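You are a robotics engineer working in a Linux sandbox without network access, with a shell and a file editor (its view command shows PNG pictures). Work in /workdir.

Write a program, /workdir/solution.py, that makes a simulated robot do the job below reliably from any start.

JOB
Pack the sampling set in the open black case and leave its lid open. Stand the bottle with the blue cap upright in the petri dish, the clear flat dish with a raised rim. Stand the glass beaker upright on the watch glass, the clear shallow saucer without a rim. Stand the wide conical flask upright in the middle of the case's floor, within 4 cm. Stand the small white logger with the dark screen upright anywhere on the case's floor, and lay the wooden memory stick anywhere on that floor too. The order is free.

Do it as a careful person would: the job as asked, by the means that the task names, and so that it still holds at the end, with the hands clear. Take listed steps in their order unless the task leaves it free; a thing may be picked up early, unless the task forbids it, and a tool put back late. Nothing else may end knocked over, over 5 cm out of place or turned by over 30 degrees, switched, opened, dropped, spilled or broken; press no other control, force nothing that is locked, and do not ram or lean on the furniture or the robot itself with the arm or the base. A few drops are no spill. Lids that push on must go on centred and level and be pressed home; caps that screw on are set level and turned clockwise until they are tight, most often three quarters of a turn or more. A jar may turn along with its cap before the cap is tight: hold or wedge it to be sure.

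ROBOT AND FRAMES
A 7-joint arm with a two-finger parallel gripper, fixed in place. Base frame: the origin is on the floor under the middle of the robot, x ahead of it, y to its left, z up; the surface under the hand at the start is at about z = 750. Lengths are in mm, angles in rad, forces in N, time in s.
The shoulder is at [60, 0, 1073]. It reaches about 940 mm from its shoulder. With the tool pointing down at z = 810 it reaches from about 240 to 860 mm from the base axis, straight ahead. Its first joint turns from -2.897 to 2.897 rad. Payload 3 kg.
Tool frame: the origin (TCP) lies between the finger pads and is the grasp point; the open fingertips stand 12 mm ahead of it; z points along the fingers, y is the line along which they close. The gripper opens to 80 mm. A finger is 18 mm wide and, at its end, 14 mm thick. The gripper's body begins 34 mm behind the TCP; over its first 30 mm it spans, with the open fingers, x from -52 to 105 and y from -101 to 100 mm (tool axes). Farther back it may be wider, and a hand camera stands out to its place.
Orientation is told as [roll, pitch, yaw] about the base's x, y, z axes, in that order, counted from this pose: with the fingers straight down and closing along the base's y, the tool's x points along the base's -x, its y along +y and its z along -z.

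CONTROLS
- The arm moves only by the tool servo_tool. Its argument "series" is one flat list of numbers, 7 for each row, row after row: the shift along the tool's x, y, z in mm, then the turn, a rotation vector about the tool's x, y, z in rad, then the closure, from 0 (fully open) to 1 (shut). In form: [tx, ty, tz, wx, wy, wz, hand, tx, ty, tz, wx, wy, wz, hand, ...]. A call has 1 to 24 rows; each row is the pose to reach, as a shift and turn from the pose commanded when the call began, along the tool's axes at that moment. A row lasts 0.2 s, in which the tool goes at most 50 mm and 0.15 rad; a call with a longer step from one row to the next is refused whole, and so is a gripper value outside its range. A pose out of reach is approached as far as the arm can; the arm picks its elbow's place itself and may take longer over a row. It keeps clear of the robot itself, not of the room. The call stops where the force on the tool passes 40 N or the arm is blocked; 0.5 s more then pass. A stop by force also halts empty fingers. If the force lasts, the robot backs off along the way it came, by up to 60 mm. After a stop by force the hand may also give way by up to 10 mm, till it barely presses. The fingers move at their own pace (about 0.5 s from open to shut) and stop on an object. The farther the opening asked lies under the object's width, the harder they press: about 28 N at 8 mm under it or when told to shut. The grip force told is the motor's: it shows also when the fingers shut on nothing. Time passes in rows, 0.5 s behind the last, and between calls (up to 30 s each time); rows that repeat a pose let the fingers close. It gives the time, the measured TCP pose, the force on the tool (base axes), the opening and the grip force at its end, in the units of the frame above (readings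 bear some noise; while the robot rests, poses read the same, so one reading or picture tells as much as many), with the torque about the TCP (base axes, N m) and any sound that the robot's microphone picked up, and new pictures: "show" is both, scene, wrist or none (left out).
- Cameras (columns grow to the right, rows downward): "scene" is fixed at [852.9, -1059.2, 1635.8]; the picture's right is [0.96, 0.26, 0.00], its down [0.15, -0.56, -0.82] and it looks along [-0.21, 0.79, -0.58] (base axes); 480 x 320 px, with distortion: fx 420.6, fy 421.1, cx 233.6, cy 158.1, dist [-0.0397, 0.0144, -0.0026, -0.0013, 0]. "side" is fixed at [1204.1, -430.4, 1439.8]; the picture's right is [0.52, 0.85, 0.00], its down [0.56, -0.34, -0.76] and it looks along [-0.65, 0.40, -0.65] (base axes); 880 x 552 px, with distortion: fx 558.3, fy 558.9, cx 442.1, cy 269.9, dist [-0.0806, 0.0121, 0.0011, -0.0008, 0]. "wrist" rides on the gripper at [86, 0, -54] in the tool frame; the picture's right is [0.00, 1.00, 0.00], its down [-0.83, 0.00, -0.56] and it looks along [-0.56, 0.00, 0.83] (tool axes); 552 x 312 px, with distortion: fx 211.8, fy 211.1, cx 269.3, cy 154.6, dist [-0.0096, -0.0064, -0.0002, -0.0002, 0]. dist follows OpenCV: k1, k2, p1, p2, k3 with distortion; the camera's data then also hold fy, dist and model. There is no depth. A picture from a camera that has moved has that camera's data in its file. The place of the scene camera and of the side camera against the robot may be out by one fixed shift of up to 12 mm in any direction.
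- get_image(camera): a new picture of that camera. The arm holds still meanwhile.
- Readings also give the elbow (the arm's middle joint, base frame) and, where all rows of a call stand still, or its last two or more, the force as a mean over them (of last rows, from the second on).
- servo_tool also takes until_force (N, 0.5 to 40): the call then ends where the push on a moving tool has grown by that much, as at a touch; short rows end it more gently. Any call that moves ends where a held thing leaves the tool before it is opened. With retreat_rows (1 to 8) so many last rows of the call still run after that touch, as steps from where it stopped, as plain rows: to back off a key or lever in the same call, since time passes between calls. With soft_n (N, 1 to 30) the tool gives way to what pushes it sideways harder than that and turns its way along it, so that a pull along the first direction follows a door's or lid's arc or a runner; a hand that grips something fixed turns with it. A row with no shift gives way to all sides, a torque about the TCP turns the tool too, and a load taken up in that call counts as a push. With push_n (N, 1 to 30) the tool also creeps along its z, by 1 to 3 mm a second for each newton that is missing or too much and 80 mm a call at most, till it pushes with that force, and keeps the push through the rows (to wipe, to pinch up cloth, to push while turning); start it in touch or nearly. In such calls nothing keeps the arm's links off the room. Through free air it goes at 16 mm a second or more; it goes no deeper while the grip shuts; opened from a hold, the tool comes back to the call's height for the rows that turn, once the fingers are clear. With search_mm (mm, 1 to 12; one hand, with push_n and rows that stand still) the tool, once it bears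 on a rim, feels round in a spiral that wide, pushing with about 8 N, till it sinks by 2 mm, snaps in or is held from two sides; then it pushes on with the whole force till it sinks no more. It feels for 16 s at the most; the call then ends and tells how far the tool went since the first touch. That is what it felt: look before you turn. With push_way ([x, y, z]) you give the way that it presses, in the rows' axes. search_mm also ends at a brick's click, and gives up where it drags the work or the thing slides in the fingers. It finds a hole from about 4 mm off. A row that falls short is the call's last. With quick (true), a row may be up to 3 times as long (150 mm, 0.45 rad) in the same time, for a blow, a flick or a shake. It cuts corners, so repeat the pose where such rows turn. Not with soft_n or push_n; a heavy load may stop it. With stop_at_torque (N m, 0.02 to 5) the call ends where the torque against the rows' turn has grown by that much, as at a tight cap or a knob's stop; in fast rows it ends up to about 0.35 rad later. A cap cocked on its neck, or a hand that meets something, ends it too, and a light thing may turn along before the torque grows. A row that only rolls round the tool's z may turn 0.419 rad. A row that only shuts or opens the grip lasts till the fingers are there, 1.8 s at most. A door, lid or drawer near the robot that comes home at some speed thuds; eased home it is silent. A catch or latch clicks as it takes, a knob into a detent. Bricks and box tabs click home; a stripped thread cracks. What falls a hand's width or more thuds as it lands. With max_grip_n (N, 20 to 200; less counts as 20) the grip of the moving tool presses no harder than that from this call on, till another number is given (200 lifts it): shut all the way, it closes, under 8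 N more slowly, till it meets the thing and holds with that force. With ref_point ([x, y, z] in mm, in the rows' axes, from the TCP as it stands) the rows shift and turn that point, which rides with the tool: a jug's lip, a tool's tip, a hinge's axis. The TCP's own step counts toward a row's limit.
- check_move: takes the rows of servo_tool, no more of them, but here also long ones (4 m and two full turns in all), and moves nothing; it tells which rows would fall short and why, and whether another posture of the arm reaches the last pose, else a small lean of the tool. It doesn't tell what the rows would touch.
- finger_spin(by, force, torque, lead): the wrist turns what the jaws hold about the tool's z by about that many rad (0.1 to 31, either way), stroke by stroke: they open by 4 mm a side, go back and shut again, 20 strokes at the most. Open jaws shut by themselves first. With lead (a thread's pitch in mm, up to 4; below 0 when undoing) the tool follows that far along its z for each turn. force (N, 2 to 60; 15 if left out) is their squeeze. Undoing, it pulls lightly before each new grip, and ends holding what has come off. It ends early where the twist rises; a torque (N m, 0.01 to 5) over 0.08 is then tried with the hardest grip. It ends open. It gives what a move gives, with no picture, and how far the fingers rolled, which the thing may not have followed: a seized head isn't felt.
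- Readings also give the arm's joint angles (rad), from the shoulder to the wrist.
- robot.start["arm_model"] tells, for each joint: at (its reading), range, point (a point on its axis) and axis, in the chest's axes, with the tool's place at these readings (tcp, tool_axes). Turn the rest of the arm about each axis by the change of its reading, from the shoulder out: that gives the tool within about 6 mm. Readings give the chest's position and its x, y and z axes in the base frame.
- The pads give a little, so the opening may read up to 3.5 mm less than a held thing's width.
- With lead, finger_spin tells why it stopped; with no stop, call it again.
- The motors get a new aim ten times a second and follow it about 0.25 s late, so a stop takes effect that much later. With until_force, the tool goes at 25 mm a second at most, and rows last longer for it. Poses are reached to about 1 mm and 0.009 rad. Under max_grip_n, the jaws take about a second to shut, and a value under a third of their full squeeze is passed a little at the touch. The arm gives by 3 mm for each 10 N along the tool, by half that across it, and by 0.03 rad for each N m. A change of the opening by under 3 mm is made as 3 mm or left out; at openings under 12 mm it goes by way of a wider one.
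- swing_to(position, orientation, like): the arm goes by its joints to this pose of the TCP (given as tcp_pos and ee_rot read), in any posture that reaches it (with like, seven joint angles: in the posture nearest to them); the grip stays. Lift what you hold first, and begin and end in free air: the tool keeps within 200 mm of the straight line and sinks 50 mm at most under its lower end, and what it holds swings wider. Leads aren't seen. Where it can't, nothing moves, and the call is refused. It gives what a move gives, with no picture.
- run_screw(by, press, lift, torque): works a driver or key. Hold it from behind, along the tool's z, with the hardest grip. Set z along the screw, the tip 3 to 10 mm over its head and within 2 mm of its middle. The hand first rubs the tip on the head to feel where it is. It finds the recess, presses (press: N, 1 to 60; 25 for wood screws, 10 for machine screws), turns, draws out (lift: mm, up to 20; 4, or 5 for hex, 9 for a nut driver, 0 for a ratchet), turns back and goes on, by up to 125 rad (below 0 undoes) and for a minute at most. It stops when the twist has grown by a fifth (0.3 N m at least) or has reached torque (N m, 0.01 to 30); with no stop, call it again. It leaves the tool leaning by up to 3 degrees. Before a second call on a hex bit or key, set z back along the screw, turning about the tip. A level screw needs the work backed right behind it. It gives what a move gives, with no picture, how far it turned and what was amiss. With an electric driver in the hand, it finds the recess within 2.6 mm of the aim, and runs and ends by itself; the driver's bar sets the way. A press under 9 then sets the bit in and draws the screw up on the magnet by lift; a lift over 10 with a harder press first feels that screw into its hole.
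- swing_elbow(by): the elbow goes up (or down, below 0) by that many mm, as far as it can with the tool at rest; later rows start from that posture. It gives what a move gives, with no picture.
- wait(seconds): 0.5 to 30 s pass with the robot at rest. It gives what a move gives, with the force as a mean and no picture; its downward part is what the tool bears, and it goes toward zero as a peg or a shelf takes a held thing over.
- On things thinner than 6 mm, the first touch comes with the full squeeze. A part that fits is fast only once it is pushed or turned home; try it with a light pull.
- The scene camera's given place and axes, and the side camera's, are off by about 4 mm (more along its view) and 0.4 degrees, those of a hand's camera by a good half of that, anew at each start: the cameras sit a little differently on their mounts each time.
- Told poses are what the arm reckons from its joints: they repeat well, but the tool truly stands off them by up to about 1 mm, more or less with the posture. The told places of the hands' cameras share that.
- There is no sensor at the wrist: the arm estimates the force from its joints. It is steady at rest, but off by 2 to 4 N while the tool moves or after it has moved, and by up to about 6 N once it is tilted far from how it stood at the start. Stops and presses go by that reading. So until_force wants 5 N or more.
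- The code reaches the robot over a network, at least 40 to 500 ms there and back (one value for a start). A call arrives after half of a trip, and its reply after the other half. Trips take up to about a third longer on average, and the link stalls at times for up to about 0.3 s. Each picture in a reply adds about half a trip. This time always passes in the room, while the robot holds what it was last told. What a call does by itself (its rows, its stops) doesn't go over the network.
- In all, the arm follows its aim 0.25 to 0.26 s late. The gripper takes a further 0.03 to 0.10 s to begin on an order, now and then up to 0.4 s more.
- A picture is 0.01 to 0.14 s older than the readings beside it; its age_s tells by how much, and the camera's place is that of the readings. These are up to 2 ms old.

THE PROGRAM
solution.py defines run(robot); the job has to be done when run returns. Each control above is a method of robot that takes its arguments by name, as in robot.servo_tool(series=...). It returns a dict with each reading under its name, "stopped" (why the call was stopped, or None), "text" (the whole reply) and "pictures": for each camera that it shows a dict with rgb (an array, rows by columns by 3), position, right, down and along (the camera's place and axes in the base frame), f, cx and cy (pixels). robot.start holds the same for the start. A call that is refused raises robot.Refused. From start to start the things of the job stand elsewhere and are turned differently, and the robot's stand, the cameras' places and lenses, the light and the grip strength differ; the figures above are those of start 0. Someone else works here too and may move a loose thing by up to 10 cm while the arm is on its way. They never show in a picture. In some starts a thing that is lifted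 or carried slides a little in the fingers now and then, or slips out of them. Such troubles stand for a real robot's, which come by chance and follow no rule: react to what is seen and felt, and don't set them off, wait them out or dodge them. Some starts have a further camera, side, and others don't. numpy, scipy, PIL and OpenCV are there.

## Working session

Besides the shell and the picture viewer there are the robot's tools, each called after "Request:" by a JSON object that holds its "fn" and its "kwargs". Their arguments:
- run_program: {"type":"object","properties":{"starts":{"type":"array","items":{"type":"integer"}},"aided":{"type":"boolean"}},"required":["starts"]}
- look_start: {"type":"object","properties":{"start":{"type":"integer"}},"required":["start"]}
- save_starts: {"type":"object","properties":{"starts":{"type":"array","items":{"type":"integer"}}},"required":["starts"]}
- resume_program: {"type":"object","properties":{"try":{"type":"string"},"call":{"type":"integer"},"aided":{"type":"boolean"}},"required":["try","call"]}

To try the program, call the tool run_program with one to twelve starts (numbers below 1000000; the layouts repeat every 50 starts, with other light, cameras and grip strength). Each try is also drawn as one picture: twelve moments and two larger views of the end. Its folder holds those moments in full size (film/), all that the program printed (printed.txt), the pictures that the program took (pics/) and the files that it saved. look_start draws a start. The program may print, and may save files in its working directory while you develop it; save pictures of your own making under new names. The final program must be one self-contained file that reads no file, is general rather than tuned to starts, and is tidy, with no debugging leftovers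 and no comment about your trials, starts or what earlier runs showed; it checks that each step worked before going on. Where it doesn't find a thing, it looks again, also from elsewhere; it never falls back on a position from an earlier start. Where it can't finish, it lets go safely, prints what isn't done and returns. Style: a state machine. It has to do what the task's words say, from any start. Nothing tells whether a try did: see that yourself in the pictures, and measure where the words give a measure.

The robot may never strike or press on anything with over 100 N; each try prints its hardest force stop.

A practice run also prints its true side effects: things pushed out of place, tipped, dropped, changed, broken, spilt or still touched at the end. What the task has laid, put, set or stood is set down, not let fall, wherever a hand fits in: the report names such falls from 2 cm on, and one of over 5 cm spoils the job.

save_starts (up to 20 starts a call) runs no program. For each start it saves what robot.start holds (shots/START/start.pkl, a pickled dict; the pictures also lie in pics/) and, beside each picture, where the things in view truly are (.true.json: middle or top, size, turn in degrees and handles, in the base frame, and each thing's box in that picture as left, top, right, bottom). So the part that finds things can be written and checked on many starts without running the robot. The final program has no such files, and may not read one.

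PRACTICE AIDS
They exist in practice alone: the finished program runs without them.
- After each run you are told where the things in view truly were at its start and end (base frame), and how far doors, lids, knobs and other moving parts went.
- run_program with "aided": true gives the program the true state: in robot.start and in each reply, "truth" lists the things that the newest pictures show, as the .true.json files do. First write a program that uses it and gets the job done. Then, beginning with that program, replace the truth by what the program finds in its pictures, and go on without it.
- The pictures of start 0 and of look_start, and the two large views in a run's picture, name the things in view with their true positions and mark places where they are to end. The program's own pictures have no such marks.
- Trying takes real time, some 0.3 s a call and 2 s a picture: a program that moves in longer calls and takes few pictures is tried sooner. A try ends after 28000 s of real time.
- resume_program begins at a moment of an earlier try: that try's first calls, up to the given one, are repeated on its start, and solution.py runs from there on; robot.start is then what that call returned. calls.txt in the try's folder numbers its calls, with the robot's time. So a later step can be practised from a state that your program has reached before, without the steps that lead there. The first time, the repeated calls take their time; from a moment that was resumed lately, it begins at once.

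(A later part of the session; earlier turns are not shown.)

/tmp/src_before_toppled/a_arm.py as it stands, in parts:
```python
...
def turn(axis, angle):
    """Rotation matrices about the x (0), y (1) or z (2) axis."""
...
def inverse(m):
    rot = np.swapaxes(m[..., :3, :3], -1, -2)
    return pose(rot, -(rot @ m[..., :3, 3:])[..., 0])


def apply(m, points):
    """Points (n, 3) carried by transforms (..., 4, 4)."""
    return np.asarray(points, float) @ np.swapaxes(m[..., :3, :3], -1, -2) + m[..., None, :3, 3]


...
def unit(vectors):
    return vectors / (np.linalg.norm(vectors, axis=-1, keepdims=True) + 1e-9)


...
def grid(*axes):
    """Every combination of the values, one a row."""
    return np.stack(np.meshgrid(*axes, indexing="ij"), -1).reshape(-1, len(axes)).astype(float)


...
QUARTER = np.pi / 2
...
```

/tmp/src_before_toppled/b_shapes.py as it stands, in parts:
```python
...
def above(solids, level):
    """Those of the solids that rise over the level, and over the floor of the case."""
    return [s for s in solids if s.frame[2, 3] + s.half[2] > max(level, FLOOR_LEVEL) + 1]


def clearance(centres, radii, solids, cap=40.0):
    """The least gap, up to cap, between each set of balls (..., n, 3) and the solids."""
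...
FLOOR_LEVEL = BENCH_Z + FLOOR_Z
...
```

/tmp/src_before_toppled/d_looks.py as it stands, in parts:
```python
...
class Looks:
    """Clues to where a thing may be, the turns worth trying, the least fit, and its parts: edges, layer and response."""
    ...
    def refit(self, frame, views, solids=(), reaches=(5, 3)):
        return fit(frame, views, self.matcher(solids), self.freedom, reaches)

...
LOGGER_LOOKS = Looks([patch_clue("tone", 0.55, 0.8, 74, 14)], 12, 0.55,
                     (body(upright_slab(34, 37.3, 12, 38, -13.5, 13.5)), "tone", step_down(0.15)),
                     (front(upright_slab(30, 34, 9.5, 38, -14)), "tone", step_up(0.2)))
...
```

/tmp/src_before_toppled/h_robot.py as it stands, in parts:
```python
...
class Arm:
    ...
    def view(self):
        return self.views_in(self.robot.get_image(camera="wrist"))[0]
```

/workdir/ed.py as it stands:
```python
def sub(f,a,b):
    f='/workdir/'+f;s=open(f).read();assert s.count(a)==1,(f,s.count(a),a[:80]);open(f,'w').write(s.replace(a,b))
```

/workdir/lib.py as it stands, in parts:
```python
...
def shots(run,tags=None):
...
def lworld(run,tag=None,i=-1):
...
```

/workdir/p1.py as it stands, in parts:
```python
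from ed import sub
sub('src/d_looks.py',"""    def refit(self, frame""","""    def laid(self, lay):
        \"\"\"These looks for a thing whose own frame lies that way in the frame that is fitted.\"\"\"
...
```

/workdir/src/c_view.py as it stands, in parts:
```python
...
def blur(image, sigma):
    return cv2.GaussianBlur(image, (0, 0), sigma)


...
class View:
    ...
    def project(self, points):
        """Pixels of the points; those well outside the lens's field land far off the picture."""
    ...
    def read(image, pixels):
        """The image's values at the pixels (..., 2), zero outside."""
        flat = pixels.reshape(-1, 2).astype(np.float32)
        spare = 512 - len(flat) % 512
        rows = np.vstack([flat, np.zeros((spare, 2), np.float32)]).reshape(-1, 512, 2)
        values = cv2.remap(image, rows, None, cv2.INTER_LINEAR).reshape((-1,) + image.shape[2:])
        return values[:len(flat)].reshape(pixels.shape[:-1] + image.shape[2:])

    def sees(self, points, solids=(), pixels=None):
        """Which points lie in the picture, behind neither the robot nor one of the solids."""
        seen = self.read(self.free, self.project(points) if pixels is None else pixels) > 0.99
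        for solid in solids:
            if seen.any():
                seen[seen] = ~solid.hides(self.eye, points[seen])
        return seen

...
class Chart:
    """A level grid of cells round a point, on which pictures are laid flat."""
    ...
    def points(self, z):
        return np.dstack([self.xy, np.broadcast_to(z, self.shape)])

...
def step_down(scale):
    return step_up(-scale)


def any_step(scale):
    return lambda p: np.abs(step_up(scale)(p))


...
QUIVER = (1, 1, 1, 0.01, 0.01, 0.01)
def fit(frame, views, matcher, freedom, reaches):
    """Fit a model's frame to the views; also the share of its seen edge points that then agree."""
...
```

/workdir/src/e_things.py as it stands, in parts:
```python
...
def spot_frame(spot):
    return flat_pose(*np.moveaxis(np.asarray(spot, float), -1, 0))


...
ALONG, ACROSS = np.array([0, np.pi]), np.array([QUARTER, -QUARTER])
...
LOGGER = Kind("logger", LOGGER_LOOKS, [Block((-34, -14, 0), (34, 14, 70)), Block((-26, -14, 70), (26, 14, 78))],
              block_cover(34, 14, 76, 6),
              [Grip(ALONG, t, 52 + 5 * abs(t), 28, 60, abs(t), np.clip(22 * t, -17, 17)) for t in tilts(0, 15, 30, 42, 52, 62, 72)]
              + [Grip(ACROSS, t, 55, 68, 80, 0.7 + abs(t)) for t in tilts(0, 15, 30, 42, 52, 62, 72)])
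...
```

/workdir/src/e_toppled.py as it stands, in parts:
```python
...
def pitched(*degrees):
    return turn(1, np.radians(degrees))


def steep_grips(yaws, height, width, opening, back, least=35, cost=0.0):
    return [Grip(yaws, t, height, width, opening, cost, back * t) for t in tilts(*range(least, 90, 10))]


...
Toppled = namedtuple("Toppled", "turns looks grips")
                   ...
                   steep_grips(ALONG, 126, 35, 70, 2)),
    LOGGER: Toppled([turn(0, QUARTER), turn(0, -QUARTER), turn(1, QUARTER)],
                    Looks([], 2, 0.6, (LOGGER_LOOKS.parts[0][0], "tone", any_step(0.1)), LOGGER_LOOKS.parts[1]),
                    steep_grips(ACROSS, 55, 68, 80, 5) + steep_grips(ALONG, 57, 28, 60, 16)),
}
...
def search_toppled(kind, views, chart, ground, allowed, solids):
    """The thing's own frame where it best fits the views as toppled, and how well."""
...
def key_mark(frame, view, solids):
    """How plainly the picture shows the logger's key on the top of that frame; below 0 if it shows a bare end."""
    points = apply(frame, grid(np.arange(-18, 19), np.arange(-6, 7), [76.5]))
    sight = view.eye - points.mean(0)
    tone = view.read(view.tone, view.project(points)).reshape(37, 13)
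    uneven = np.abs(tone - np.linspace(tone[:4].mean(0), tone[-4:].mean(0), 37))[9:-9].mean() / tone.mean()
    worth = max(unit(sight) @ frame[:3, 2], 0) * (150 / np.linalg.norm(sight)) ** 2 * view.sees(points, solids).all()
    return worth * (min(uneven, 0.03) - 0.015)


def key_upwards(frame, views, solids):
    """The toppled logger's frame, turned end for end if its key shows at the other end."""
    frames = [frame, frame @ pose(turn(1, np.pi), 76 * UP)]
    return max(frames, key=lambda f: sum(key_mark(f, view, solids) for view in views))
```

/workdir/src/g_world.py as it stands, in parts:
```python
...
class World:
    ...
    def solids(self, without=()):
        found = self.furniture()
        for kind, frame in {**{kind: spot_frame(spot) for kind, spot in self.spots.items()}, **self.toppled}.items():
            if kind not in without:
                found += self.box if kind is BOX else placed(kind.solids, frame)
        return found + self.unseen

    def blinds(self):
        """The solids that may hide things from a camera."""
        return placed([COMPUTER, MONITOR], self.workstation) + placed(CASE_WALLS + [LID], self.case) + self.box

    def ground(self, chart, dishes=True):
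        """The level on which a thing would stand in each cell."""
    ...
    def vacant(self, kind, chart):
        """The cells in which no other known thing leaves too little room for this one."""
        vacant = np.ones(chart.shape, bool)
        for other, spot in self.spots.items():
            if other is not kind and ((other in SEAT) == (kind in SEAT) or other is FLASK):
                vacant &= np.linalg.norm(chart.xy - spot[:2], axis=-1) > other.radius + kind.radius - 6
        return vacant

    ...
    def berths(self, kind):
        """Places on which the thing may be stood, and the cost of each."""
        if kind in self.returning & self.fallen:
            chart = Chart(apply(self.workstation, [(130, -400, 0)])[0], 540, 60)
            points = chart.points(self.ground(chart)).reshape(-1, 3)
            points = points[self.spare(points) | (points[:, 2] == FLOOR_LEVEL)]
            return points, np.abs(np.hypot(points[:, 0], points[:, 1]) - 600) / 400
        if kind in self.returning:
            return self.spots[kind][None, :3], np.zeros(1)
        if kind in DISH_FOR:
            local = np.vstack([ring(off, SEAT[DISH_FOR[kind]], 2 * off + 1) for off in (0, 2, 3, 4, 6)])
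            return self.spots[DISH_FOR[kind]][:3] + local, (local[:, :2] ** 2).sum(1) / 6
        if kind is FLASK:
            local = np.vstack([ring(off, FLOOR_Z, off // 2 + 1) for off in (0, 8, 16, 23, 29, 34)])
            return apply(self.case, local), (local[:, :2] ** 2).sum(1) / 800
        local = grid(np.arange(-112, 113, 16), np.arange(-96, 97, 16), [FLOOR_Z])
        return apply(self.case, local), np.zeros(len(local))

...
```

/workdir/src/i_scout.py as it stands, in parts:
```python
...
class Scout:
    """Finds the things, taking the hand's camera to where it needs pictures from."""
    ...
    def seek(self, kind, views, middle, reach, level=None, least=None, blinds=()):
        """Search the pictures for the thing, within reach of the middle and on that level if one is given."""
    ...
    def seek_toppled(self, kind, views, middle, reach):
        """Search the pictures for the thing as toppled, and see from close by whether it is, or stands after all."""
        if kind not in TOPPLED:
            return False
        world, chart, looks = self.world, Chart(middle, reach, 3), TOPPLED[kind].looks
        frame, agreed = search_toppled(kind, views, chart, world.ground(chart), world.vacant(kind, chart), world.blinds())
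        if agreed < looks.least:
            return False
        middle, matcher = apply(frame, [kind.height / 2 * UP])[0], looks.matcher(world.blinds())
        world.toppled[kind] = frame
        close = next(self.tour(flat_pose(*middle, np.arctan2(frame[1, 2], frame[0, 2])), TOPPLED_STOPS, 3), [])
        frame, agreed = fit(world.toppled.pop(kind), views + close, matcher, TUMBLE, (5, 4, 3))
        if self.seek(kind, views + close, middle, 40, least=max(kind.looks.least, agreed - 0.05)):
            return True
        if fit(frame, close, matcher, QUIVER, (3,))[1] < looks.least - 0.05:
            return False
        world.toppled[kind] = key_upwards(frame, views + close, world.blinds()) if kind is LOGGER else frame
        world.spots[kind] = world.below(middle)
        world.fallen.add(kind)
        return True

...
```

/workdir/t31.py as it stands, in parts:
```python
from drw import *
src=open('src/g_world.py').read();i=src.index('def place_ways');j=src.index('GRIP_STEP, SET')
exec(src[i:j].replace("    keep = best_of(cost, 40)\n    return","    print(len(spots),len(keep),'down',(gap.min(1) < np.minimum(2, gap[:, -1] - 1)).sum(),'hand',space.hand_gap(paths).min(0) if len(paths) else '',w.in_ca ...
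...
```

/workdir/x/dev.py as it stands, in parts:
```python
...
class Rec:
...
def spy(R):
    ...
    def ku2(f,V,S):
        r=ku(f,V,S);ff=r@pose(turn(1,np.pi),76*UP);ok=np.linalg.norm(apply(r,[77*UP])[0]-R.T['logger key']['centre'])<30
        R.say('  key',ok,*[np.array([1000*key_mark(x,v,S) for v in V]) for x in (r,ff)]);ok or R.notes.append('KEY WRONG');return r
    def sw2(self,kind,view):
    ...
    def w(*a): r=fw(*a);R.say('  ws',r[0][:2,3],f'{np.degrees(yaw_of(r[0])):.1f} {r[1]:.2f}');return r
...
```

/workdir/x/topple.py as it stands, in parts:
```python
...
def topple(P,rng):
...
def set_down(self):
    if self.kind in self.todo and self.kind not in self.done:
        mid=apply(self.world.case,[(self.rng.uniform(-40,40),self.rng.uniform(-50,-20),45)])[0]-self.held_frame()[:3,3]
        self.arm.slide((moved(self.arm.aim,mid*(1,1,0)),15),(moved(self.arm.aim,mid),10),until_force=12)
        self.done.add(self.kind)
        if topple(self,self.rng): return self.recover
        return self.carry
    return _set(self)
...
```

```bash
cd /workdir && python - <<'EOF'
from ed import sub
t='src/e_toppled.py';s=open(t).read()
a=s.index('    points = apply(frame, grid(np.arange(-18');b=s.index('def key_upwards')
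s=s[:a]+'''    points = apply(frame, grid(np.arange(-20, 21), np.arange(-8, 9), [76.5]))
    tone, sight = view.read(view.tone, view.project(points)).reshape(41, 17), view.eye - points.mean(0)
    tone = tone - tone.mean(0) - tone.mean(1, keepdims=True)
    worth = max(unit(sight) @ frame[:3, 2] - 0.3, 0) / (sight @ sight) * view.sees(points, solids).all()
    return worth * ((blur(tone, 1.2) - blur(tone, 4))[8:-8].std() - 0.006)


'''+s[b:]
open(t,'w').write(s)
sub(t,'''Toppled([turn(0, QUARTER), turn(0, -QUARTER), turn(1, QUARTER)],
                    Looks([], 2, 0.6, (LOGGER_LOOKS.parts[0][0], "tone", any_step(0.1)), LOGGER_LOOKS.parts[1]),
                    steep_grips(ACROSS, 55, 68, 80, 5) + steep_grips(ALONG, 57, 28, 60, 16)),''',
'''Toppled([*turn(0, [QUARTER, -QUARTER]), *pitched(90, 0)], Looks([], 2, 0.6, *LOGGER_LOOKS.parts),
                    steep_grips(ACROSS, 55, 68, 75, 5) + steep_grips(ALONG, 57, 28, 45, 16)),''')
sub('src/d_looks.py','''-13.5, 13.5)), "tone", step_down(0.15)),''','''-13.5, 13.5)), "tone", any_step(0.11)),''')
sub('src/i_scout.py','''        if fit(frame, close, matcher, QUIVER, (3,))[1] < looks.least - 0.05:''','''        if frame[2, 2] > 0.95 or fit(frame, close, matcher, QUIVER, (3,))[1] < looks.least - 0.05:''')
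sub('src/g_world.py','''            return points, np.abs(np.hypot(points[:, 0], points[:, 1]) - 600) / 400
''','''            gap = clearance(points[:, None], 0, above(self.solids(without=[kind]), FLOOR_LEVEL), 130.0)
            inward = apply(inverse(self.workstation), points)[:, 0].clip(None, 90)
            return points, np.abs(np.hypot(points[:, 0], points[:, 1]) - 600) / 400 + (130 - gap) / 80 + (90 - inward) / 80
''')
sub('x/dev.py','[1000*key_mark(x,v,S) for v in V]','[1e8*key_mark(x,v,S) for v in V]')
sub('x/topple.py',"    if self.kind in self.todo and self.kind not in self.done:\n        mid","    if self.kind in self.todo and self.kind not in self.done and not self.world.returning and self.rng.random()<.4:\n        mid")
EOF
python - <<'EOF'
import os;os.chdir('/workdir')
from lib import *
S=shots('028_start3');R=[s for s in S if s['tag'].startswith('relocate logger')][-7:];w,d=lworld('028_start3','relocate logger',-1);t=R[-1]['all']['room logger']
for n in (2,3,5):
    V=[s['view'] for s in R[:n]][-3:];ch=Chart(w.spots[LOGGER],200,3);f,g=search_toppled(LOGGER,V,ch,w.ground(ch),w.vacant(LOGGER,ch),w.blinds());print(g,f[:3,3],f[2,2],t['centre'])
    sc=Scout(None,w);print(sc.seek(LOGGER,V,f[:3,3],40,least=.1),w.spots[LOGGER],LOGGER.looks.refit(spot_frame(w.spots[LOGGER]),V)[1])
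EOF
```

```text
0.4950772900954357 [ 294.67 -504.42  750.5 ] 1.0 [294.0, -505.0, 788.0]
True [ 275.52 -509.66  750.      0.27] 0.3167305979010819
0.5058081653759334 [ 294.51 -504.77  746.84] 0.9998347786832785 [294.0, -505.0, 788.0]
True [ 308.59 -500.43  750.      0.29] 0.38330139041022215
0.5292205799632872 [ 537.61 -323.63  759.6 ] 0.1267474656252752 [294.0, -505.0, 788.0]
True [ 519.24 -314.06  763.      1.24] 0.34777667428608294
```

```bash
cd /workdir && wc -l src/*.py && cat src/j_job.py
```

```text
   198 src/a_arm.py
   134 src/b_shapes.py
   326 src/c_view.py
    68 src/d_find.py
   123 src/d_looks.py
    83 src/d_more.py
   106 src/e_things.py
    93 src/e_toppled.py
   179 src/f_plan.py
   240 src/g_world.py
   145 src/g_zroom.py
    78 src/h_robot.py
   206 src/i_scout.py
   316 src/j_job.py
  2295 total


# ---------------------------------------------------------------- the job

MOST_SETBACKS = 6
FIRM_SQUEEZE, LIGHT_SQUEEZE = 11.0, 1.5


class Packer:
    """The job as a state machine: each state is a method that returns the next one, or None at the end."""

    def __init__(self, robot):
        self.arm, self.world = Arm(robot), World()
        self.scout = Scout(self.arm, self.world)
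        self.setbacks, self.unreviewed, self.second_round = Counter(), set(), False
        self.kind = self.move = self.path = self.berth = self.box_home = None

    def run(self):
        state = self.survey
        while state:
            try:
                state = state()
            except Exception as error:
                print(f"The step '{state.__name__}' failed: {error!r}")
                state = self.finish if state == self.give_up else self.give_up

    def survey(self):
        """Find the furniture and the things to pack."""
        if not self.scout.find_furniture():
            return self.finish
        self.scout.find_vessels()
        self.scout.find_small_things()
        self.world.unseen = []
        return self.inspect_case

    def inspect_case(self):
        """Find the dishes, and see whether the black box leaves room for the vessels."""
        self.arm.jaws(FULL_OPENING)
        self.scout.find_in_case()
        if not box_in_the_way(self.world) or self.setbacks[BOX] >= 2:
            return self.choose
        if not self.setbacks[BOX]:
            self.box_home = self.world.spots[BOX].copy()
        self.kind = BOX
        self.setbacks[BOX] += 1
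        if not Footprint(self.world.box).on_side:
            return self.push_box
        self.move = plan_box_shift(self.world, self.box_home, self.arm.joints, self.arm.opening)
        return self.approach if self.move else self.choose

    def push_box(self):
        """Push the flat box a little off the middle with shut fingers."""
        arm, plan = self.arm, plan_box_push(self.world, self.box_home, self.arm.joints)
        if not plan:
            return self.choose
        swings, (over, _, before, pushed) = plan
        arm.jaws(0)
        if arm.swing(swings):
            if arm.slide((before, 6), until_force=8):
                arm.slide((pushed, 3), until_force=7)
            arm.slide((before, 10), (over, 12))
        return self.inspect_case

    def choose(self):
        """Take up the first thing that is still to be packed and can be."""
        world, hand = self.world, (self.arm.joints, self.arm.opening)
        for kind in world.unpacked():
            self.kind, world.returning = kind, {kind} & set(world.toppled)
            if self.setbacks[kind] > MOST_SETBACKS:
                continue
            if kind in world.toppled:
                self.move = plan_picking(world, kind, *hand)
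                if self.move:
                    return self.take_toppled
                continue
            if kind not in world.spots:
                return self.search
            if not world.has_berth(kind):
                continue
            if kind is BEAKER and not self.scout.spout_known:
                return self.examine
            self.move = plan_picking(world, kind, *hand) or plan_freeing(world, kind, *hand)
            if self.move:
                return self.approach
        return self.review

    def search(self):
        """Look all over for a thing that hasn't been found."""
        self.setbacks[self.kind] += 1 if self.scout.find_anywhere(self.kind) else MOST_SETBACKS + 1
        if self.world.in_place(self.kind):
            self.world.packed.add(self.kind)
        return self.choose

    def examine(self):
        """Find the beaker's spout, since the open fingers only fit beside it."""
        return self.choose if self.scout.find_spout() else self.relocate

    def approach(self):
        """Bring the open hand before the thing, seeing on the way that it is still there."""
        arm, kind = self.arm, self.kind
        arm.jaws(max(arm.asked, self.move.grip.opening))
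        demands = (0.2, 5) if self.setbacks[kind] else (0.3, 4)
        if not arm.swing(self.move.swings) or (kind is not BOX and not self.scout.confirm(kind, arm.view(), *demands)):
            return self.relocate
        arm.jaws(self.move.grip.opening)
        stance = stance_at(self.world.spots[kind], self.move.held)
        if arm.slide((backed_off(stance, 32), 5), until_force=8) and (kind is BOX or self.scout.shows(kind, arm.view(), 0.15, 6)):
            return self.grasp
        arm.slide((backed_off(stance, APPROACH), 12))
        return self.relocate

    def relocate(self):
        """Look for a thing that may not be where it was thought to be."""
        world, kind = self.world, self.kind
        if kind is BOX:
            return self.inspect_case
        self.setbacks[kind] += 1
        world.toppled.pop(kind, None)
        if not self.scout.find_again(kind, world.spots[kind]):
            del world.spots[kind]
        elif world.in_place(kind):
            world.packed.add(kind)
        return self.choose

    def grasp(self):
        """Seat the thing in the hand and lift it with an eased grip, which won't flick it away should it slip."""
        arm, stance = self.arm, stance_at(self.world.spots[self.kind], self.move.held)
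        arm.slide((stance, 5), until_force=7)
        if np.linalg.norm(arm.tool[:3, 3] - stance[:3]) < 3:
            arm.jaws(self.move.grip.width - FIRM_SQUEEZE)
            arm.jaws(max(arm.opening - LIGHT_SQUEEZE, 0))
            if self.holding() and arm.slide((shifted(stance, LIFT * UP), 8)) and self.holding():
                return self.try_hold
        self.world.failed_grips.append(self.move.grip)
        return self.release

    def try_hold(self):
        """See how the lifted thing sits in the hand; if it has slid far, stand it down to take it anew."""
        if self.kind is not BOX and self.note_slide(self.arm.view()) > 8 and self.setbacks[self.kind] < MOST_SETBACKS - 2:
            self.touch_down(self.world.spots[self.kind][2] + self.move.held[2])
            return self.release
        return self.hoist if self.move.shift is None else self.shift

    def shift(self):
        """Take the thing a short way and stand it down again, or back where it was if that is blocked."""
        (*track, low), lifted = self.move.shift, self.arm.stance
        self.arm.slide(*[(stance, 5) for stance in track], until_force=10)
        if not self.touch_down(low[2]) and self.holding():
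            self.arm.slide((lifted, 5))
            self.touch_down(lifted[2] - LIFT)
        return self.release if self.holding() else self.recover

    def release(self):
        """Let go of a thing that isn't packed yet."""
        if self.holding():
            self.world.spots[self.kind][:2] = self.held_frame()[:2, 3]
        self.let_go()
        return self.relocate

    def hoist(self):
        """Raise the thing gently from among its neighbours."""
        self.arm.slide((plan_hoist(self.world, self.kind, self.move, self.arm.joints), 8))
        return self.carry if self.holding() else self.recover

    def carry(self):
        """Swing the thing over its berth."""
        plan = plan_placing(self.world, self.kind, self.move.held, self.move.grip, self.arm.joints)
        if not plan:
            return self.turn_back
        swings, self.path, self.berth = plan
        arrived = self.arm.swing(swings)
        if not self.holding():
            return self.recover
        return self.aim if arrived else self.retry

    def aim(self):
        """See that the thing hasn't slid in the hand and that its dish is still below."""
        view, dish = self.arm.view(), DISH_FOR.get(self.kind)
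        slid = self.note_slide(view)
        gone = dish and self.scout.finds_elsewhere(dish, [view], placed(self.kind.solids, self.held_frame()))
        return self.retry if slid or gone else self.set_down

    def set_down(self):
        """Lower the thing till it touches, and let go if that is on its berth."""
        arm, low = self.arm, self.path[SET_STEP]
        arm.slide(*[(stance, 5) for stance in self.path[1:4]], until_force=7)
        down = self.touch_down(low[2])
        if not self.holding():
            return self.recover
        if not down and not self.world.returning:
            self.note_slide(arm.view())
            if self.held_frame()[2, 3] > self.berth[2] + 8:
                arm.slide((self.path[0], 8))
                return self.retry
        self.world.spots[self.kind] = np.append(self.held_frame()[:2, 3], self.berth[2:])
        self.world.fallen.discard(self.kind)
        self.scout.evidence[self.kind] = []
        self.let_go()
        self.unreviewed = {*PACKING_ORDER, *SEAT}
        return self.check

    def retry(self):
        """Go for the berth again with what is known now, unless that has failed too often."""
        self.setbacks[self.kind] += 1
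        return self.turn_back if self.setbacks[self.kind] > MOST_SETBACKS + 3 * len(self.world.returning) else self.carry

    def turn_back(self):
        """Take a thing that can't be packed back to where it stood, or else stand it straight down."""
        if not self.world.returning:
            self.world.returning.add(self.kind)
            self.setbacks[self.kind] += 2
            return self.carry
        self.stand_down()
        return self.release

    def check(self):
        """See that the thing stands where it should."""
        if self.scout.confirm(self.kind, self.arm.view(), 0.25, 6) and self.world.in_place(self.kind):
            self.world.packed.add(self.kind)
            return self.choose
        return self.relocate

    def recover(self):
        """Look for a thing that has slipped out of the hand."""
        self.world.fallen.add(self.kind)
        self.world.spots[self.kind] = self.world.below(self.held_frame()[:3, 3])
        self.arm.jaws(FULL_OPENING)
        return self.relocate

    def take_toppled(self):
        """Lift a toppled thing with a firm grip, so that it can be turned upright and stood on a free spot."""
        arm, world, grip = self.arm, self.world, self.move.grip
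        arm.jaws(max(arm.asked, grip.opening))
        if not arm.swing(self.move.swings) or not self.scout.shows_toppled(self.kind, arm.view()):
            return self.relocate
        arm.jaws(grip.opening)
        stance = world.stances(self.kind, self.move.held)
        if arm.slide((stance, 5), until_force=7):
            arm.jaws(grip.width - FIRM_SQUEEZE)
            if self.holding() and arm.slide((shifted(stance, LIFT * UP), 8)) and self.holding():
                del world.toppled[self.kind]
                return self.hoist
        world.failed_grips.append(grip)
        self.let_go()
        return self.relocate

    def review(self):
        """Look the case over from above, and see to any packed thing that doesn't show in its place."""
        world, scout = self.world, self.scout
        doubtful, dishes = self.unreviewed & world.packed, self.unreviewed & set(SEAT) & set(world.spots)
        self.arm.jaws(FULL_OPENING)
        views = []
        for views in scout.tour(world.case, CASE_STOPS, 2) if doubtful else ():
            doubtful = {kind for kind in doubtful if not any(scout.confirm(kind, view, 0.3, 4) for view in views[::-1])}
            if not doubtful:
                break
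        for dish in dishes if views else ():
            scout.finds_elsewhere(dish, views)
        self.unreviewed = doubtful | {kind for kind in world.packed if not world.in_place(kind)}
        if not self.unreviewed:
            return self.finish if not world.unpacked() or self.second_round else self.start_over
        self.kind = self.unreviewed.pop()
        world.packed.remove(self.kind)
        return self.relocate

    def start_over(self):
        """Give whatever is still unpacked a few more goes, with a fresh look at its dish."""
        self.second_round = True
        for kind in self.world.unpacked():
            self.setbacks[kind] = min(self.setbacks[kind], MOST_SETBACKS - 3)
        dishes = [dish for kind, dish in DISH_FOR.items() if kind in self.world.unpacked()]
        if dishes:
            self.scout.find_dishes_again(dishes)
        return self.choose

    def give_up(self):
        """Stand down whatever is held."""
        if self.move and self.holding():
            self.stand_down()
            self.let_go()
        return self.finish

    def finish(self):
        left = [kind.name for kind in self.world.unpacked()]
        print("Not done: " + ", ".join(left) if left else "All five things are packed.")

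    def holding(self):
        arm = self.arm
        return arm.asked < arm.opening and arm.reading["finger_force"] > 2 and abs(arm.opening - self.move.grip.width) < 6

    def held_frame(self):
        return self.arm.aim @ inverse(stance_pose(self.move.held))

    def note_slide(self, view):
        """How far the picture shows the held thing to have slid, which is allowed for from here on."""
        frame = self.held_frame()
        slide = slide_in_hand(self.kind, frame, self.arm.aim, view)
        self.move = self.move._replace(held=shifted(self.move.held, -slide @ frame[:3, :3]))
        return np.linalg.norm(slide)

    def touch_down(self, level):
        """Lower what is held till it meets its support; true if the hand is then as low as that level."""
        arm, height = self.arm, self.arm.aim[2, 3] - level
        arm.slide((moved(arm.aim, min(5 - height, 0) * UP), 3), (moved(arm.aim, -(height + 14) * UP), 1), until_force=5)
        return arm.tool[2, 3] < level + 8

    def stand_down(self):
        self.arm.slide((moved(self.arm.aim, (BENCH_Z - 40 - self.held_frame()[2, 3]) * UP), 4), until_force=7)

    def let_go(self):
        self.arm.jaws(self.move.grip.opening)
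        self.arm.slide((backed_off(self.arm.stance, APPROACH), 12))


def run(robot):
    Packer(robot).run()
```

```bash
cd /workdir && cat src/i_scout.py src/e_toppled.py
```

```text
# ---------------------------------------------------------------- looking for things

# Stops of the hand's camera: what it aims at and from where, in the frame of the workstation, the case or a thing.
OVERVIEW_STOPS = [((100, -20, 0), (20, -380, 480)), ((260, -450, 0), (0, -480, 480)),
                  ((200, -300, 0), (60, -650, 520)), ((150, -150, 0), (200, -400, 500))]
BENCH_STOPS = [((x, y, 0), (x, y, z)) for x, y, z in (
    (0, -400, 440), (80, -700, 440), (230, -720, 400), (-20, -550, 330), (250, -350, 400),
    (0, -300, 350), (50, -800, 350), (330, -620, 400), (-130, -350, 400))]
COMPUTER_STOPS = [((x, 70, 110), eye) for x, eye in (
    (170, (100, -60, 340)), (170, (260, -60, 340)), (80, (40, -20, 300)), (260, (220, -20, 290)), (170, (170, 20, 330)))]
CASE_STOPS = [((0, 20, 10), eye) for eye in (
    (-150, -40, 330), (0, -170, 330), (150, -40, 330), (0, -10, 340), (-130, -130, 290), (130, -130, 290))]
CLOSE_STOPS = [((0, 0, 40), eye) for eye in (
    (-70, 70, 300), (-70, -70, 300), (20, 0, 330), (-160, 0, 270), (30, 130, 320), (30, -130, 320), (-40, 0, 430))]
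TOPPLED_STOPS = [((x, 0, 0), (4 * x, 0, z)) for x, z in ((35, 140), (-35, 140), (0, 260))]
SPOUT_STOPS = [((0, 0, 100), (0, 0, z)) for z in (260, 320, 400)]


def slide_in_hand(kind, frame, tool, view):
    """The way by which a held thing has slid from that frame; nothing unless the picture shows it clearly."""
    matcher, across = kind.looks.matcher(), tool[:3, 1]
    guesses = [moved(frame, aside * np.cross(across, UP) - down * UP) for aside, down in grid(range(-12, 13, 6), range(0, 37, 6))]
    fits = [fit(guess, [view], matcher, SHIFT, (9, 6, 3)) for guess in guesses]
    slides = np.array([found[:3, 3] - frame[:3, 3] for found, _ in fits])
    agreed = np.array([agreed for _, agreed in fits]) * (np.abs(slides @ across) < 6) * (slides[:, 2] < 5)
    far = np.linalg.norm(slides - np.outer(slides @ across, across), axis=1) > 6
    unmoved = np.max(agreed[~far], initial=fit(frame, [view], matcher, SHIFT, (4, 3))[1])
    best = np.argmax(agreed)
    return (slides[best] - slides[best] @ across * across) * (agreed[best] > max(unmoved + 0.1, 0.3))


class Scout:
    """Finds the things, taking the hand's camera to where it needs pictures from."""

    def __init__(self, arm, world):
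        self.arm, self.world = arm, world
        self.evidence, self.spout_known = {}, False

    def find_furniture(self):
        """Find the workstation and the case, looking again from high above the bench while they show poorly."""
        world, views = self.world, self.arm.views_in(self.arm.robot.start)
        for stops in ([], OVERVIEW_STOPS[:2], OVERVIEW_STOPS[2:]):
            views += next(self.tour(world.workstation, stops, 2), [])
            world.workstation, first = find_workstation(views)
            world.case, second = find_case(views, world.workstation)
            if min(first, second) > 0.33:
                return True
        return min(first, second) > 0.2

    def refit_furniture(self, views):
        world = self.world
        for name, hulls, blocks in (("case", CASE_HULLS, [CASE_BODY, LID]), ("workstation", WORKSTATION_HULLS, [COMPUTER, KEYBOARD])):
            others = world.blinds()[:2] if name == "case" else placed([CASE_BODY, LID], world.case)
            frame, agreed = fit(getattr(world, name), views, dark_outline(hulls, blocks, others + world.box), LEVEL, (8, 5, 3))
            if agreed > 0.3:
                setattr(world, name, frame)

    def tour(self, frame, stops, least):
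        """Look from the stops in turn; from the least number on, yield the pictures taken so far."""
        views = []
        for stop in stops:
            swings = plan_look(self.world, self.arm.joints, self.arm.mount, *apply(frame, stop))
            if swings is not None and self.arm.swing(swings):
                views.append(self.arm.view())
                if len(views) >= least:
                    yield views
        if 0 < len(views) < least:
            yield views

    def seek(self, kind, views, middle, reach, level=None, least=None, blinds=()):
        """Search the pictures for the thing, within reach of the middle and on that level if one is given."""
        world, chart = self.world, Chart(middle, reach, 1.5 if kind in SEAT else 2)
        ground = world.ground(chart, dishes=kind not in SEAT)
        allowed = world.vacant(kind, chart) & (level is None or ground == level)
        frame, agreed = kind.looks.search(views, chart, ground, allowed, [*world.blinds(), *blinds])
        if agreed < (least or kind.looks.least):
            return False
        self.evidence[kind], world.spots[kind] = list(views), spot_of(frame)
        self.spout_known &= kind is not BEAKER
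        return True

    def seek_toppled(self, kind, views, middle, reach):
        """Search the pictures for the thing as toppled, and see from close by whether it is, or stands after all."""
        if kind not in TOPPLED:
            return False
        world, chart, looks = self.world, Chart(middle, reach, 3), TOPPLED[kind].looks
        frame, agreed = search_toppled(kind, views, chart, world.ground(chart), world.vacant(kind, chart), world.blinds())
        if agreed < looks.least:
            return False
        middle, matcher = apply(frame, [kind.height / 2 * UP])[0], looks.matcher(world.blinds())
        world.toppled[kind] = frame
        close = next(self.tour(flat_pose(*middle, np.arctan2(frame[1, 2], frame[0, 2])), TOPPLED_STOPS, 3), [])
        frame, agreed = fit(world.toppled.pop(kind), views + close, matcher, TUMBLE, (5, 4, 3))
        if self.seek(kind, views + close, middle, 40, least=max(kind.looks.least, agreed - 0.05)):
            return True
        if frame[2, 2] > 0.95 or fit(frame, close, matcher, QUIVER, (3,))[1] < looks.least - 0.05:
            return False
        world.toppled[kind] = key_upwards(frame, views + close, world.blinds()) if kind is LOGGER else frame
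        world.spots[kind] = world.below(middle)
        world.fallen.add(kind)
        return True

    def seek_missing(self, kinds, *where):
        """Seek those of the kinds that aren't known yet; true once all are."""
        return all([kind in self.world.spots or self.seek(kind, *where) for kind in kinds])

    def find_vessels(self):
        for views in self.tour(self.world.workstation, BENCH_STOPS, 2):
            self.refit_furniture(views)
            middle = apply(self.world.workstation, [(150, -530, 0)])[0]
            if self.seek_missing([BOTTLE, BEAKER, FLASK], views[-3:], middle, 520, BENCH_Z):
                break

    def find_small_things(self):
        middle = apply(self.world.workstation, [(170, 110, 0)])[0]
        for views in self.tour(self.world.workstation, COMPUTER_STOPS, 2):
            where = views[-3:], middle, 230, BENCH_Z + COMPUTER_TOP
            if self.seek_missing([LOGGER, STICK], *where):
                self.seek(WHITE_STICK, *where)
                break

    def find_in_case(self):
        """Find the dishes, and the black box if it is in the case."""
        world = self.world
        for views in self.tour(world.case, CASE_STOPS, 4):
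            self.refit_furniture(views)
            world.spots.pop(BOX, None)
            world.box, agreed = find_box(views, world.case)
            if world.box:
                world.spots[BOX] = Footprint(world.box).spot
            if self.seek_dishes(list(SEAT), views) and abs(agreed - BOX_LEAST) > 0.05:
                break

    def seek_dishes(self, dishes, views):
        """Seek the dishes afresh, a plainly seen watch glass first, since it could pass for the petri dish."""
        where = views[-4:], self.world.case[:2, 3], 180, FLOOR_LEVEL
        for dish in dishes:
            self.world.spots.pop(dish, None)
        if WATCH_GLASS in dishes:
            self.seek(WATCH_GLASS, *where, least=0.7)
        return self.seek_missing(dishes, *where)

    def find_dishes_again(self, dishes):
        return any(self.seek_dishes(dishes, views) for views in self.tour(self.world.case, CASE_STOPS, 4))

    def find_again(self, kind, near):
        """Look from above for a thing that should be near that point; true if it is found."""
        frame = flat_pose(*near[:3], np.arctan2(near[1], near[0]))
        for views in self.tour(frame, CLOSE_STOPS, 2):
            stands = self.seek(kind, views[-3:], near, 170)
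            doubtful = kind in self.world.fallen or (len(views) > 2 and not stands)
            if (doubtful and self.seek_toppled(kind, views[-3:], near, 200)) or stands:
                return True
        return False

    def find_anywhere(self, kind):
        """Look for a thing on the bench, on the computer and in the case; true if it is found."""
        world = self.world
        for frame, stops, reach in ((world.case, CASE_STOPS, 260), (world.workstation, BENCH_STOPS, 300),
                                    (world.workstation, COMPUTER_STOPS, 300)):
            for views in self.tour(frame, stops, 2):
                middle = np.mean([view.on_level(view.centre, BENCH_Z)[0] for view in views[-2:]], 0)
                where = views[-3:], middle, reach
                if self.seek(kind, *where) and self.find_again(kind, world.spots.pop(kind)):
                    return True
                if kind in world.fallen and self.seek_toppled(kind, *where):
                    return True
        return False

    def finds_elsewhere(self, dish, views, blinds=()):
        """Whether the pictures show the dish's spot, but the dish clearly better at another, which is then noted."""
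        world, before, solids = self.world, self.world.spots[dish], [*self.world.blinds(), *blinds]
        if any(view.sees(before[:3] + ring(dish.radius, dish.height), solids).mean() > 0.4 for view in views):
            agreed = dish.looks.refit(spot_frame(before), views, solids)[1]
            self.seek(dish, views, world.case[:2, 3], 180, FLOOR_LEVEL, max(0.45, agreed + 0.18), blinds)
        return np.linalg.norm(world.spots[dish][:2] - before[:2]) > 3

    def shows(self, kind, view, least, leeway):
        """Whether the picture shows the thing at its spot; along the line of sight it tells little."""
        known = spot_frame(self.world.spots[kind])
        frame, agreed = kind.looks.refit(known, [view], self.world.blinds())
        off, sight = frame[:3, 3] - known[:3, 3], unit(known[:3, 3] + kind.height * UP - view.eye)
        return agreed > least and np.linalg.norm(off - 0.7 * (off @ sight) * sight) < leeway

    def shows_toppled(self, kind, view):
        return fit(self.world.toppled[kind], [view], TOPPLED[kind].looks.matcher(self.world.blinds()), QUIVER, (5, 3))[1] > 0.2

    def confirm(self, kind, view, least, leeway):
        """Whether the picture shows the thing at its spot, which is then fitted anew to all pictures that do."""
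        if not self.shows(kind, view, least, leeway):
            return False
        self.evidence[kind].append(view)
        frame = kind.looks.refit(spot_frame(self.world.spots[kind]), self.evidence[kind], self.world.blinds())[0]
        self.world.spots[kind] = spot_of(frame)
        return True

    def find_spout(self):
        """Look down on the beaker to see how it is turned; false if it is gone."""
        spots = self.world.spots
        views = next(self.tour(spot_frame(spots[BEAKER]), SPOUT_STOPS, 1), [])
        if not all(self.confirm(BEAKER, view, 0.3, 4) for view in views):
            return False
        spots[BEAKER][3], self.spout_known = spout_yaw(spot_frame(spots[BEAKER]), self.evidence[BEAKER]), True
        return True


# ---------------------------------------------------------------- things that have toppled

def dark_line(scale):
    return lambda p: (np.minimum(slid(p, -5), slid(p, 5)) - p) / scale


def pitched(*degrees):
    return turn(1, np.radians(degrees))


def steep_grips(yaws, height, width, opening, back, least=35, cost=0.0):
    return [Grip(yaws, t, height, width, opening, cost, back * t) for t in tilts(*range(least, 90, 10))]


# The turns in which a toppled thing may have come to rest, its looks then, and the grips by which it is stood up.
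Toppled = namedtuple("Toppled", "turns looks grips")
TOPPLED = {
    BOTTLE: Toppled(pitched(90, 45, 68, 110),
                    Looks([], 2, 0.43, BOTTLE_LOOKS.parts[0],
                          (body(lathe((33, 2), (34, 6), (34, 88), (19, 111))), "tone", any_step(0.08))),
                    steep_grips(ALONG, 80, 69, 80, 4.5, 75) + steep_grips(ALONG, 129, 47, 76, 3, cost=4)),
    BEAKER: Toppled(pitched(88.5, 70, 108),
                    Looks([], 2, 0.42, (body(lathe((34, 0.5), (35.5, 95))), "tone", any_step(0.04)),
                          (hoop(34.5, 94, 10), "tone", line(0.04)), (hoop(33.5, 1.5, 40), "tone", dark_line(0.07))),
                    steep_grips(ALONG, 85, 69, 80, 4.5)),
    FLASK: Toppled(pitched(99, 76, 120),
                   Looks([], 2, 0.44, (body(lathe((41.5, 0), (41.2, 8.5), (19, 100))), "tone", any_step(0.04)),
                         (hoop(16.2, 143, 24), "tone", line(0.05)), (hoop(40.5, 1.5, 32), "tone", line(0.06))),
                   steep_grips(ALONG, 126, 35, 70, 2)),
    LOGGER: Toppled([*turn(0, [QUARTER, -QUARTER]), *pitched(90, 0)], Looks([], 2, 0.6, *LOGGER_LOOKS.parts),
                    steep_grips(ACROSS, 55, 68, 75, 5) + steep_grips(ALONG, 57, 28, 45, 16)),
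}


def resting(kind, rot):
    """The frame of a thing so turned that lies with its middle over the origin."""
    middle, lowest = rot @ (kind.height / 2 * UP), (kind.cover[:, :3] @ rot[2] - kind.cover[:, 3]).min()
    return pose(rot, (-middle[0], -middle[1], -lowest))


def edge_ways(views, chart, level, solids):
    """In each cell on that level, the way in which the pictures' edges run, as a complex number of twice its angle."""
    total, sights = 0, 0.5
    for view in views:
        flat, seen = chart.lay(view, view.tone, level, solids)
        dy, dx = np.gradient(flat)
        seen = cv2.erode(seen, np.ones((3, 3)))
        ways = blur(np.dstack([dy * dy - dx * dx, -2 * dx * dy, dx * dx + dy * dy]), 0.8)
        total, sights = total + seen * (ways[..., 0] + 1j * ways[..., 1]) / (ways[..., 2] + 2e-4), sights + seen
    return total / sights


def toppled_guesses(looks, lay, layers, chart, ground, allowed):
    """The level frames in which the outlines of a thing that lies that way run most like the layers' edges."""
    points, along = np.concatenate([shape(lay, 300 * UP) for shape, _, _ in looks.parts], 1)[:2]
    levels, found = np.clip(np.round(points[:, 2] / 8), 0, len(layers) - 1), []
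    for yaw in np.radians(np.arange(0, 360, 10)):
        turned, ways = points @ turn(2, yaw).T, ((along[:, 0] - 1j * along[:, 1]) * np.exp(-1j * yaw)) ** 2
        score = sum((votes * way).real for k in np.unique(levels)
                    for votes, way in zip(chart.shifts(layers[int(k)], turned[levels == k]), ways[levels == k]))
        found += [(value, flat_pose(*chart.xy[at], ground[at], yaw)) for at, value in chart.peaks(score * allowed, 3, 25)]
    return [frame for _, frame in distinct(found, 15, 0.3, 10)]


def search_toppled(kind, views, chart, ground, allowed, solids):
    """The thing's own frame where it best fits the views as toppled, and how well."""
    looks, fits = TOPPLED[kind].looks, []
    layers = [edge_ways(views, chart, ground + z, solids) for z in range(0, 112, 8)]
    for rot in TOPPLED[kind].turns:
        lay = resting(kind, rot)
        matcher, guesses = looks.laid(lay).matcher(solids), toppled_guesses(looks, lay, layers, chart, ground, allowed)
        level = [fit(guess, views, matcher, LEVEL, (7, 4, 3)) for guess in guesses]
        for agreed, frame in distinct([f[::-1] for f in level], 5, 0.1, 3):
            leaning, better = fit(frame, views, matcher, TUMBLE, (7, 5, 4, 3))
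            fits += [(frame @ lay, agreed), (leaning @ lay, better - 0.05)]
    return max(fits, key=lambda f: f[1])


def key_mark(frame, view, solids):
    """How plainly the picture shows the logger's key on the top of that frame; below 0 if it shows a bare end."""
    points = apply(frame, grid(np.arange(-20, 21), np.arange(-8, 9), [76.5]))
    tone, sight = view.read(view.tone, view.project(points)).reshape(41, 17), view.eye - points.mean(0)
    tone = tone - tone.mean(0) - tone.mean(1, keepdims=True)
    worth = max(unit(sight) @ frame[:3, 2] - 0.3, 0) / (sight @ sight) * view.sees(points, solids).all()
    return worth * ((blur(tone, 1.2) - blur(tone, 4))[8:-8].std() - 0.006)


def key_upwards(frame, views, solids):
    """The toppled logger's frame, turned end for end if its key shows at the other end."""
    frames = [frame, frame @ pose(turn(1, np.pi), 76 * UP)]
    return max(frames, key=lambda f: sum(key_mark(f, view, solids) for view in views))
```

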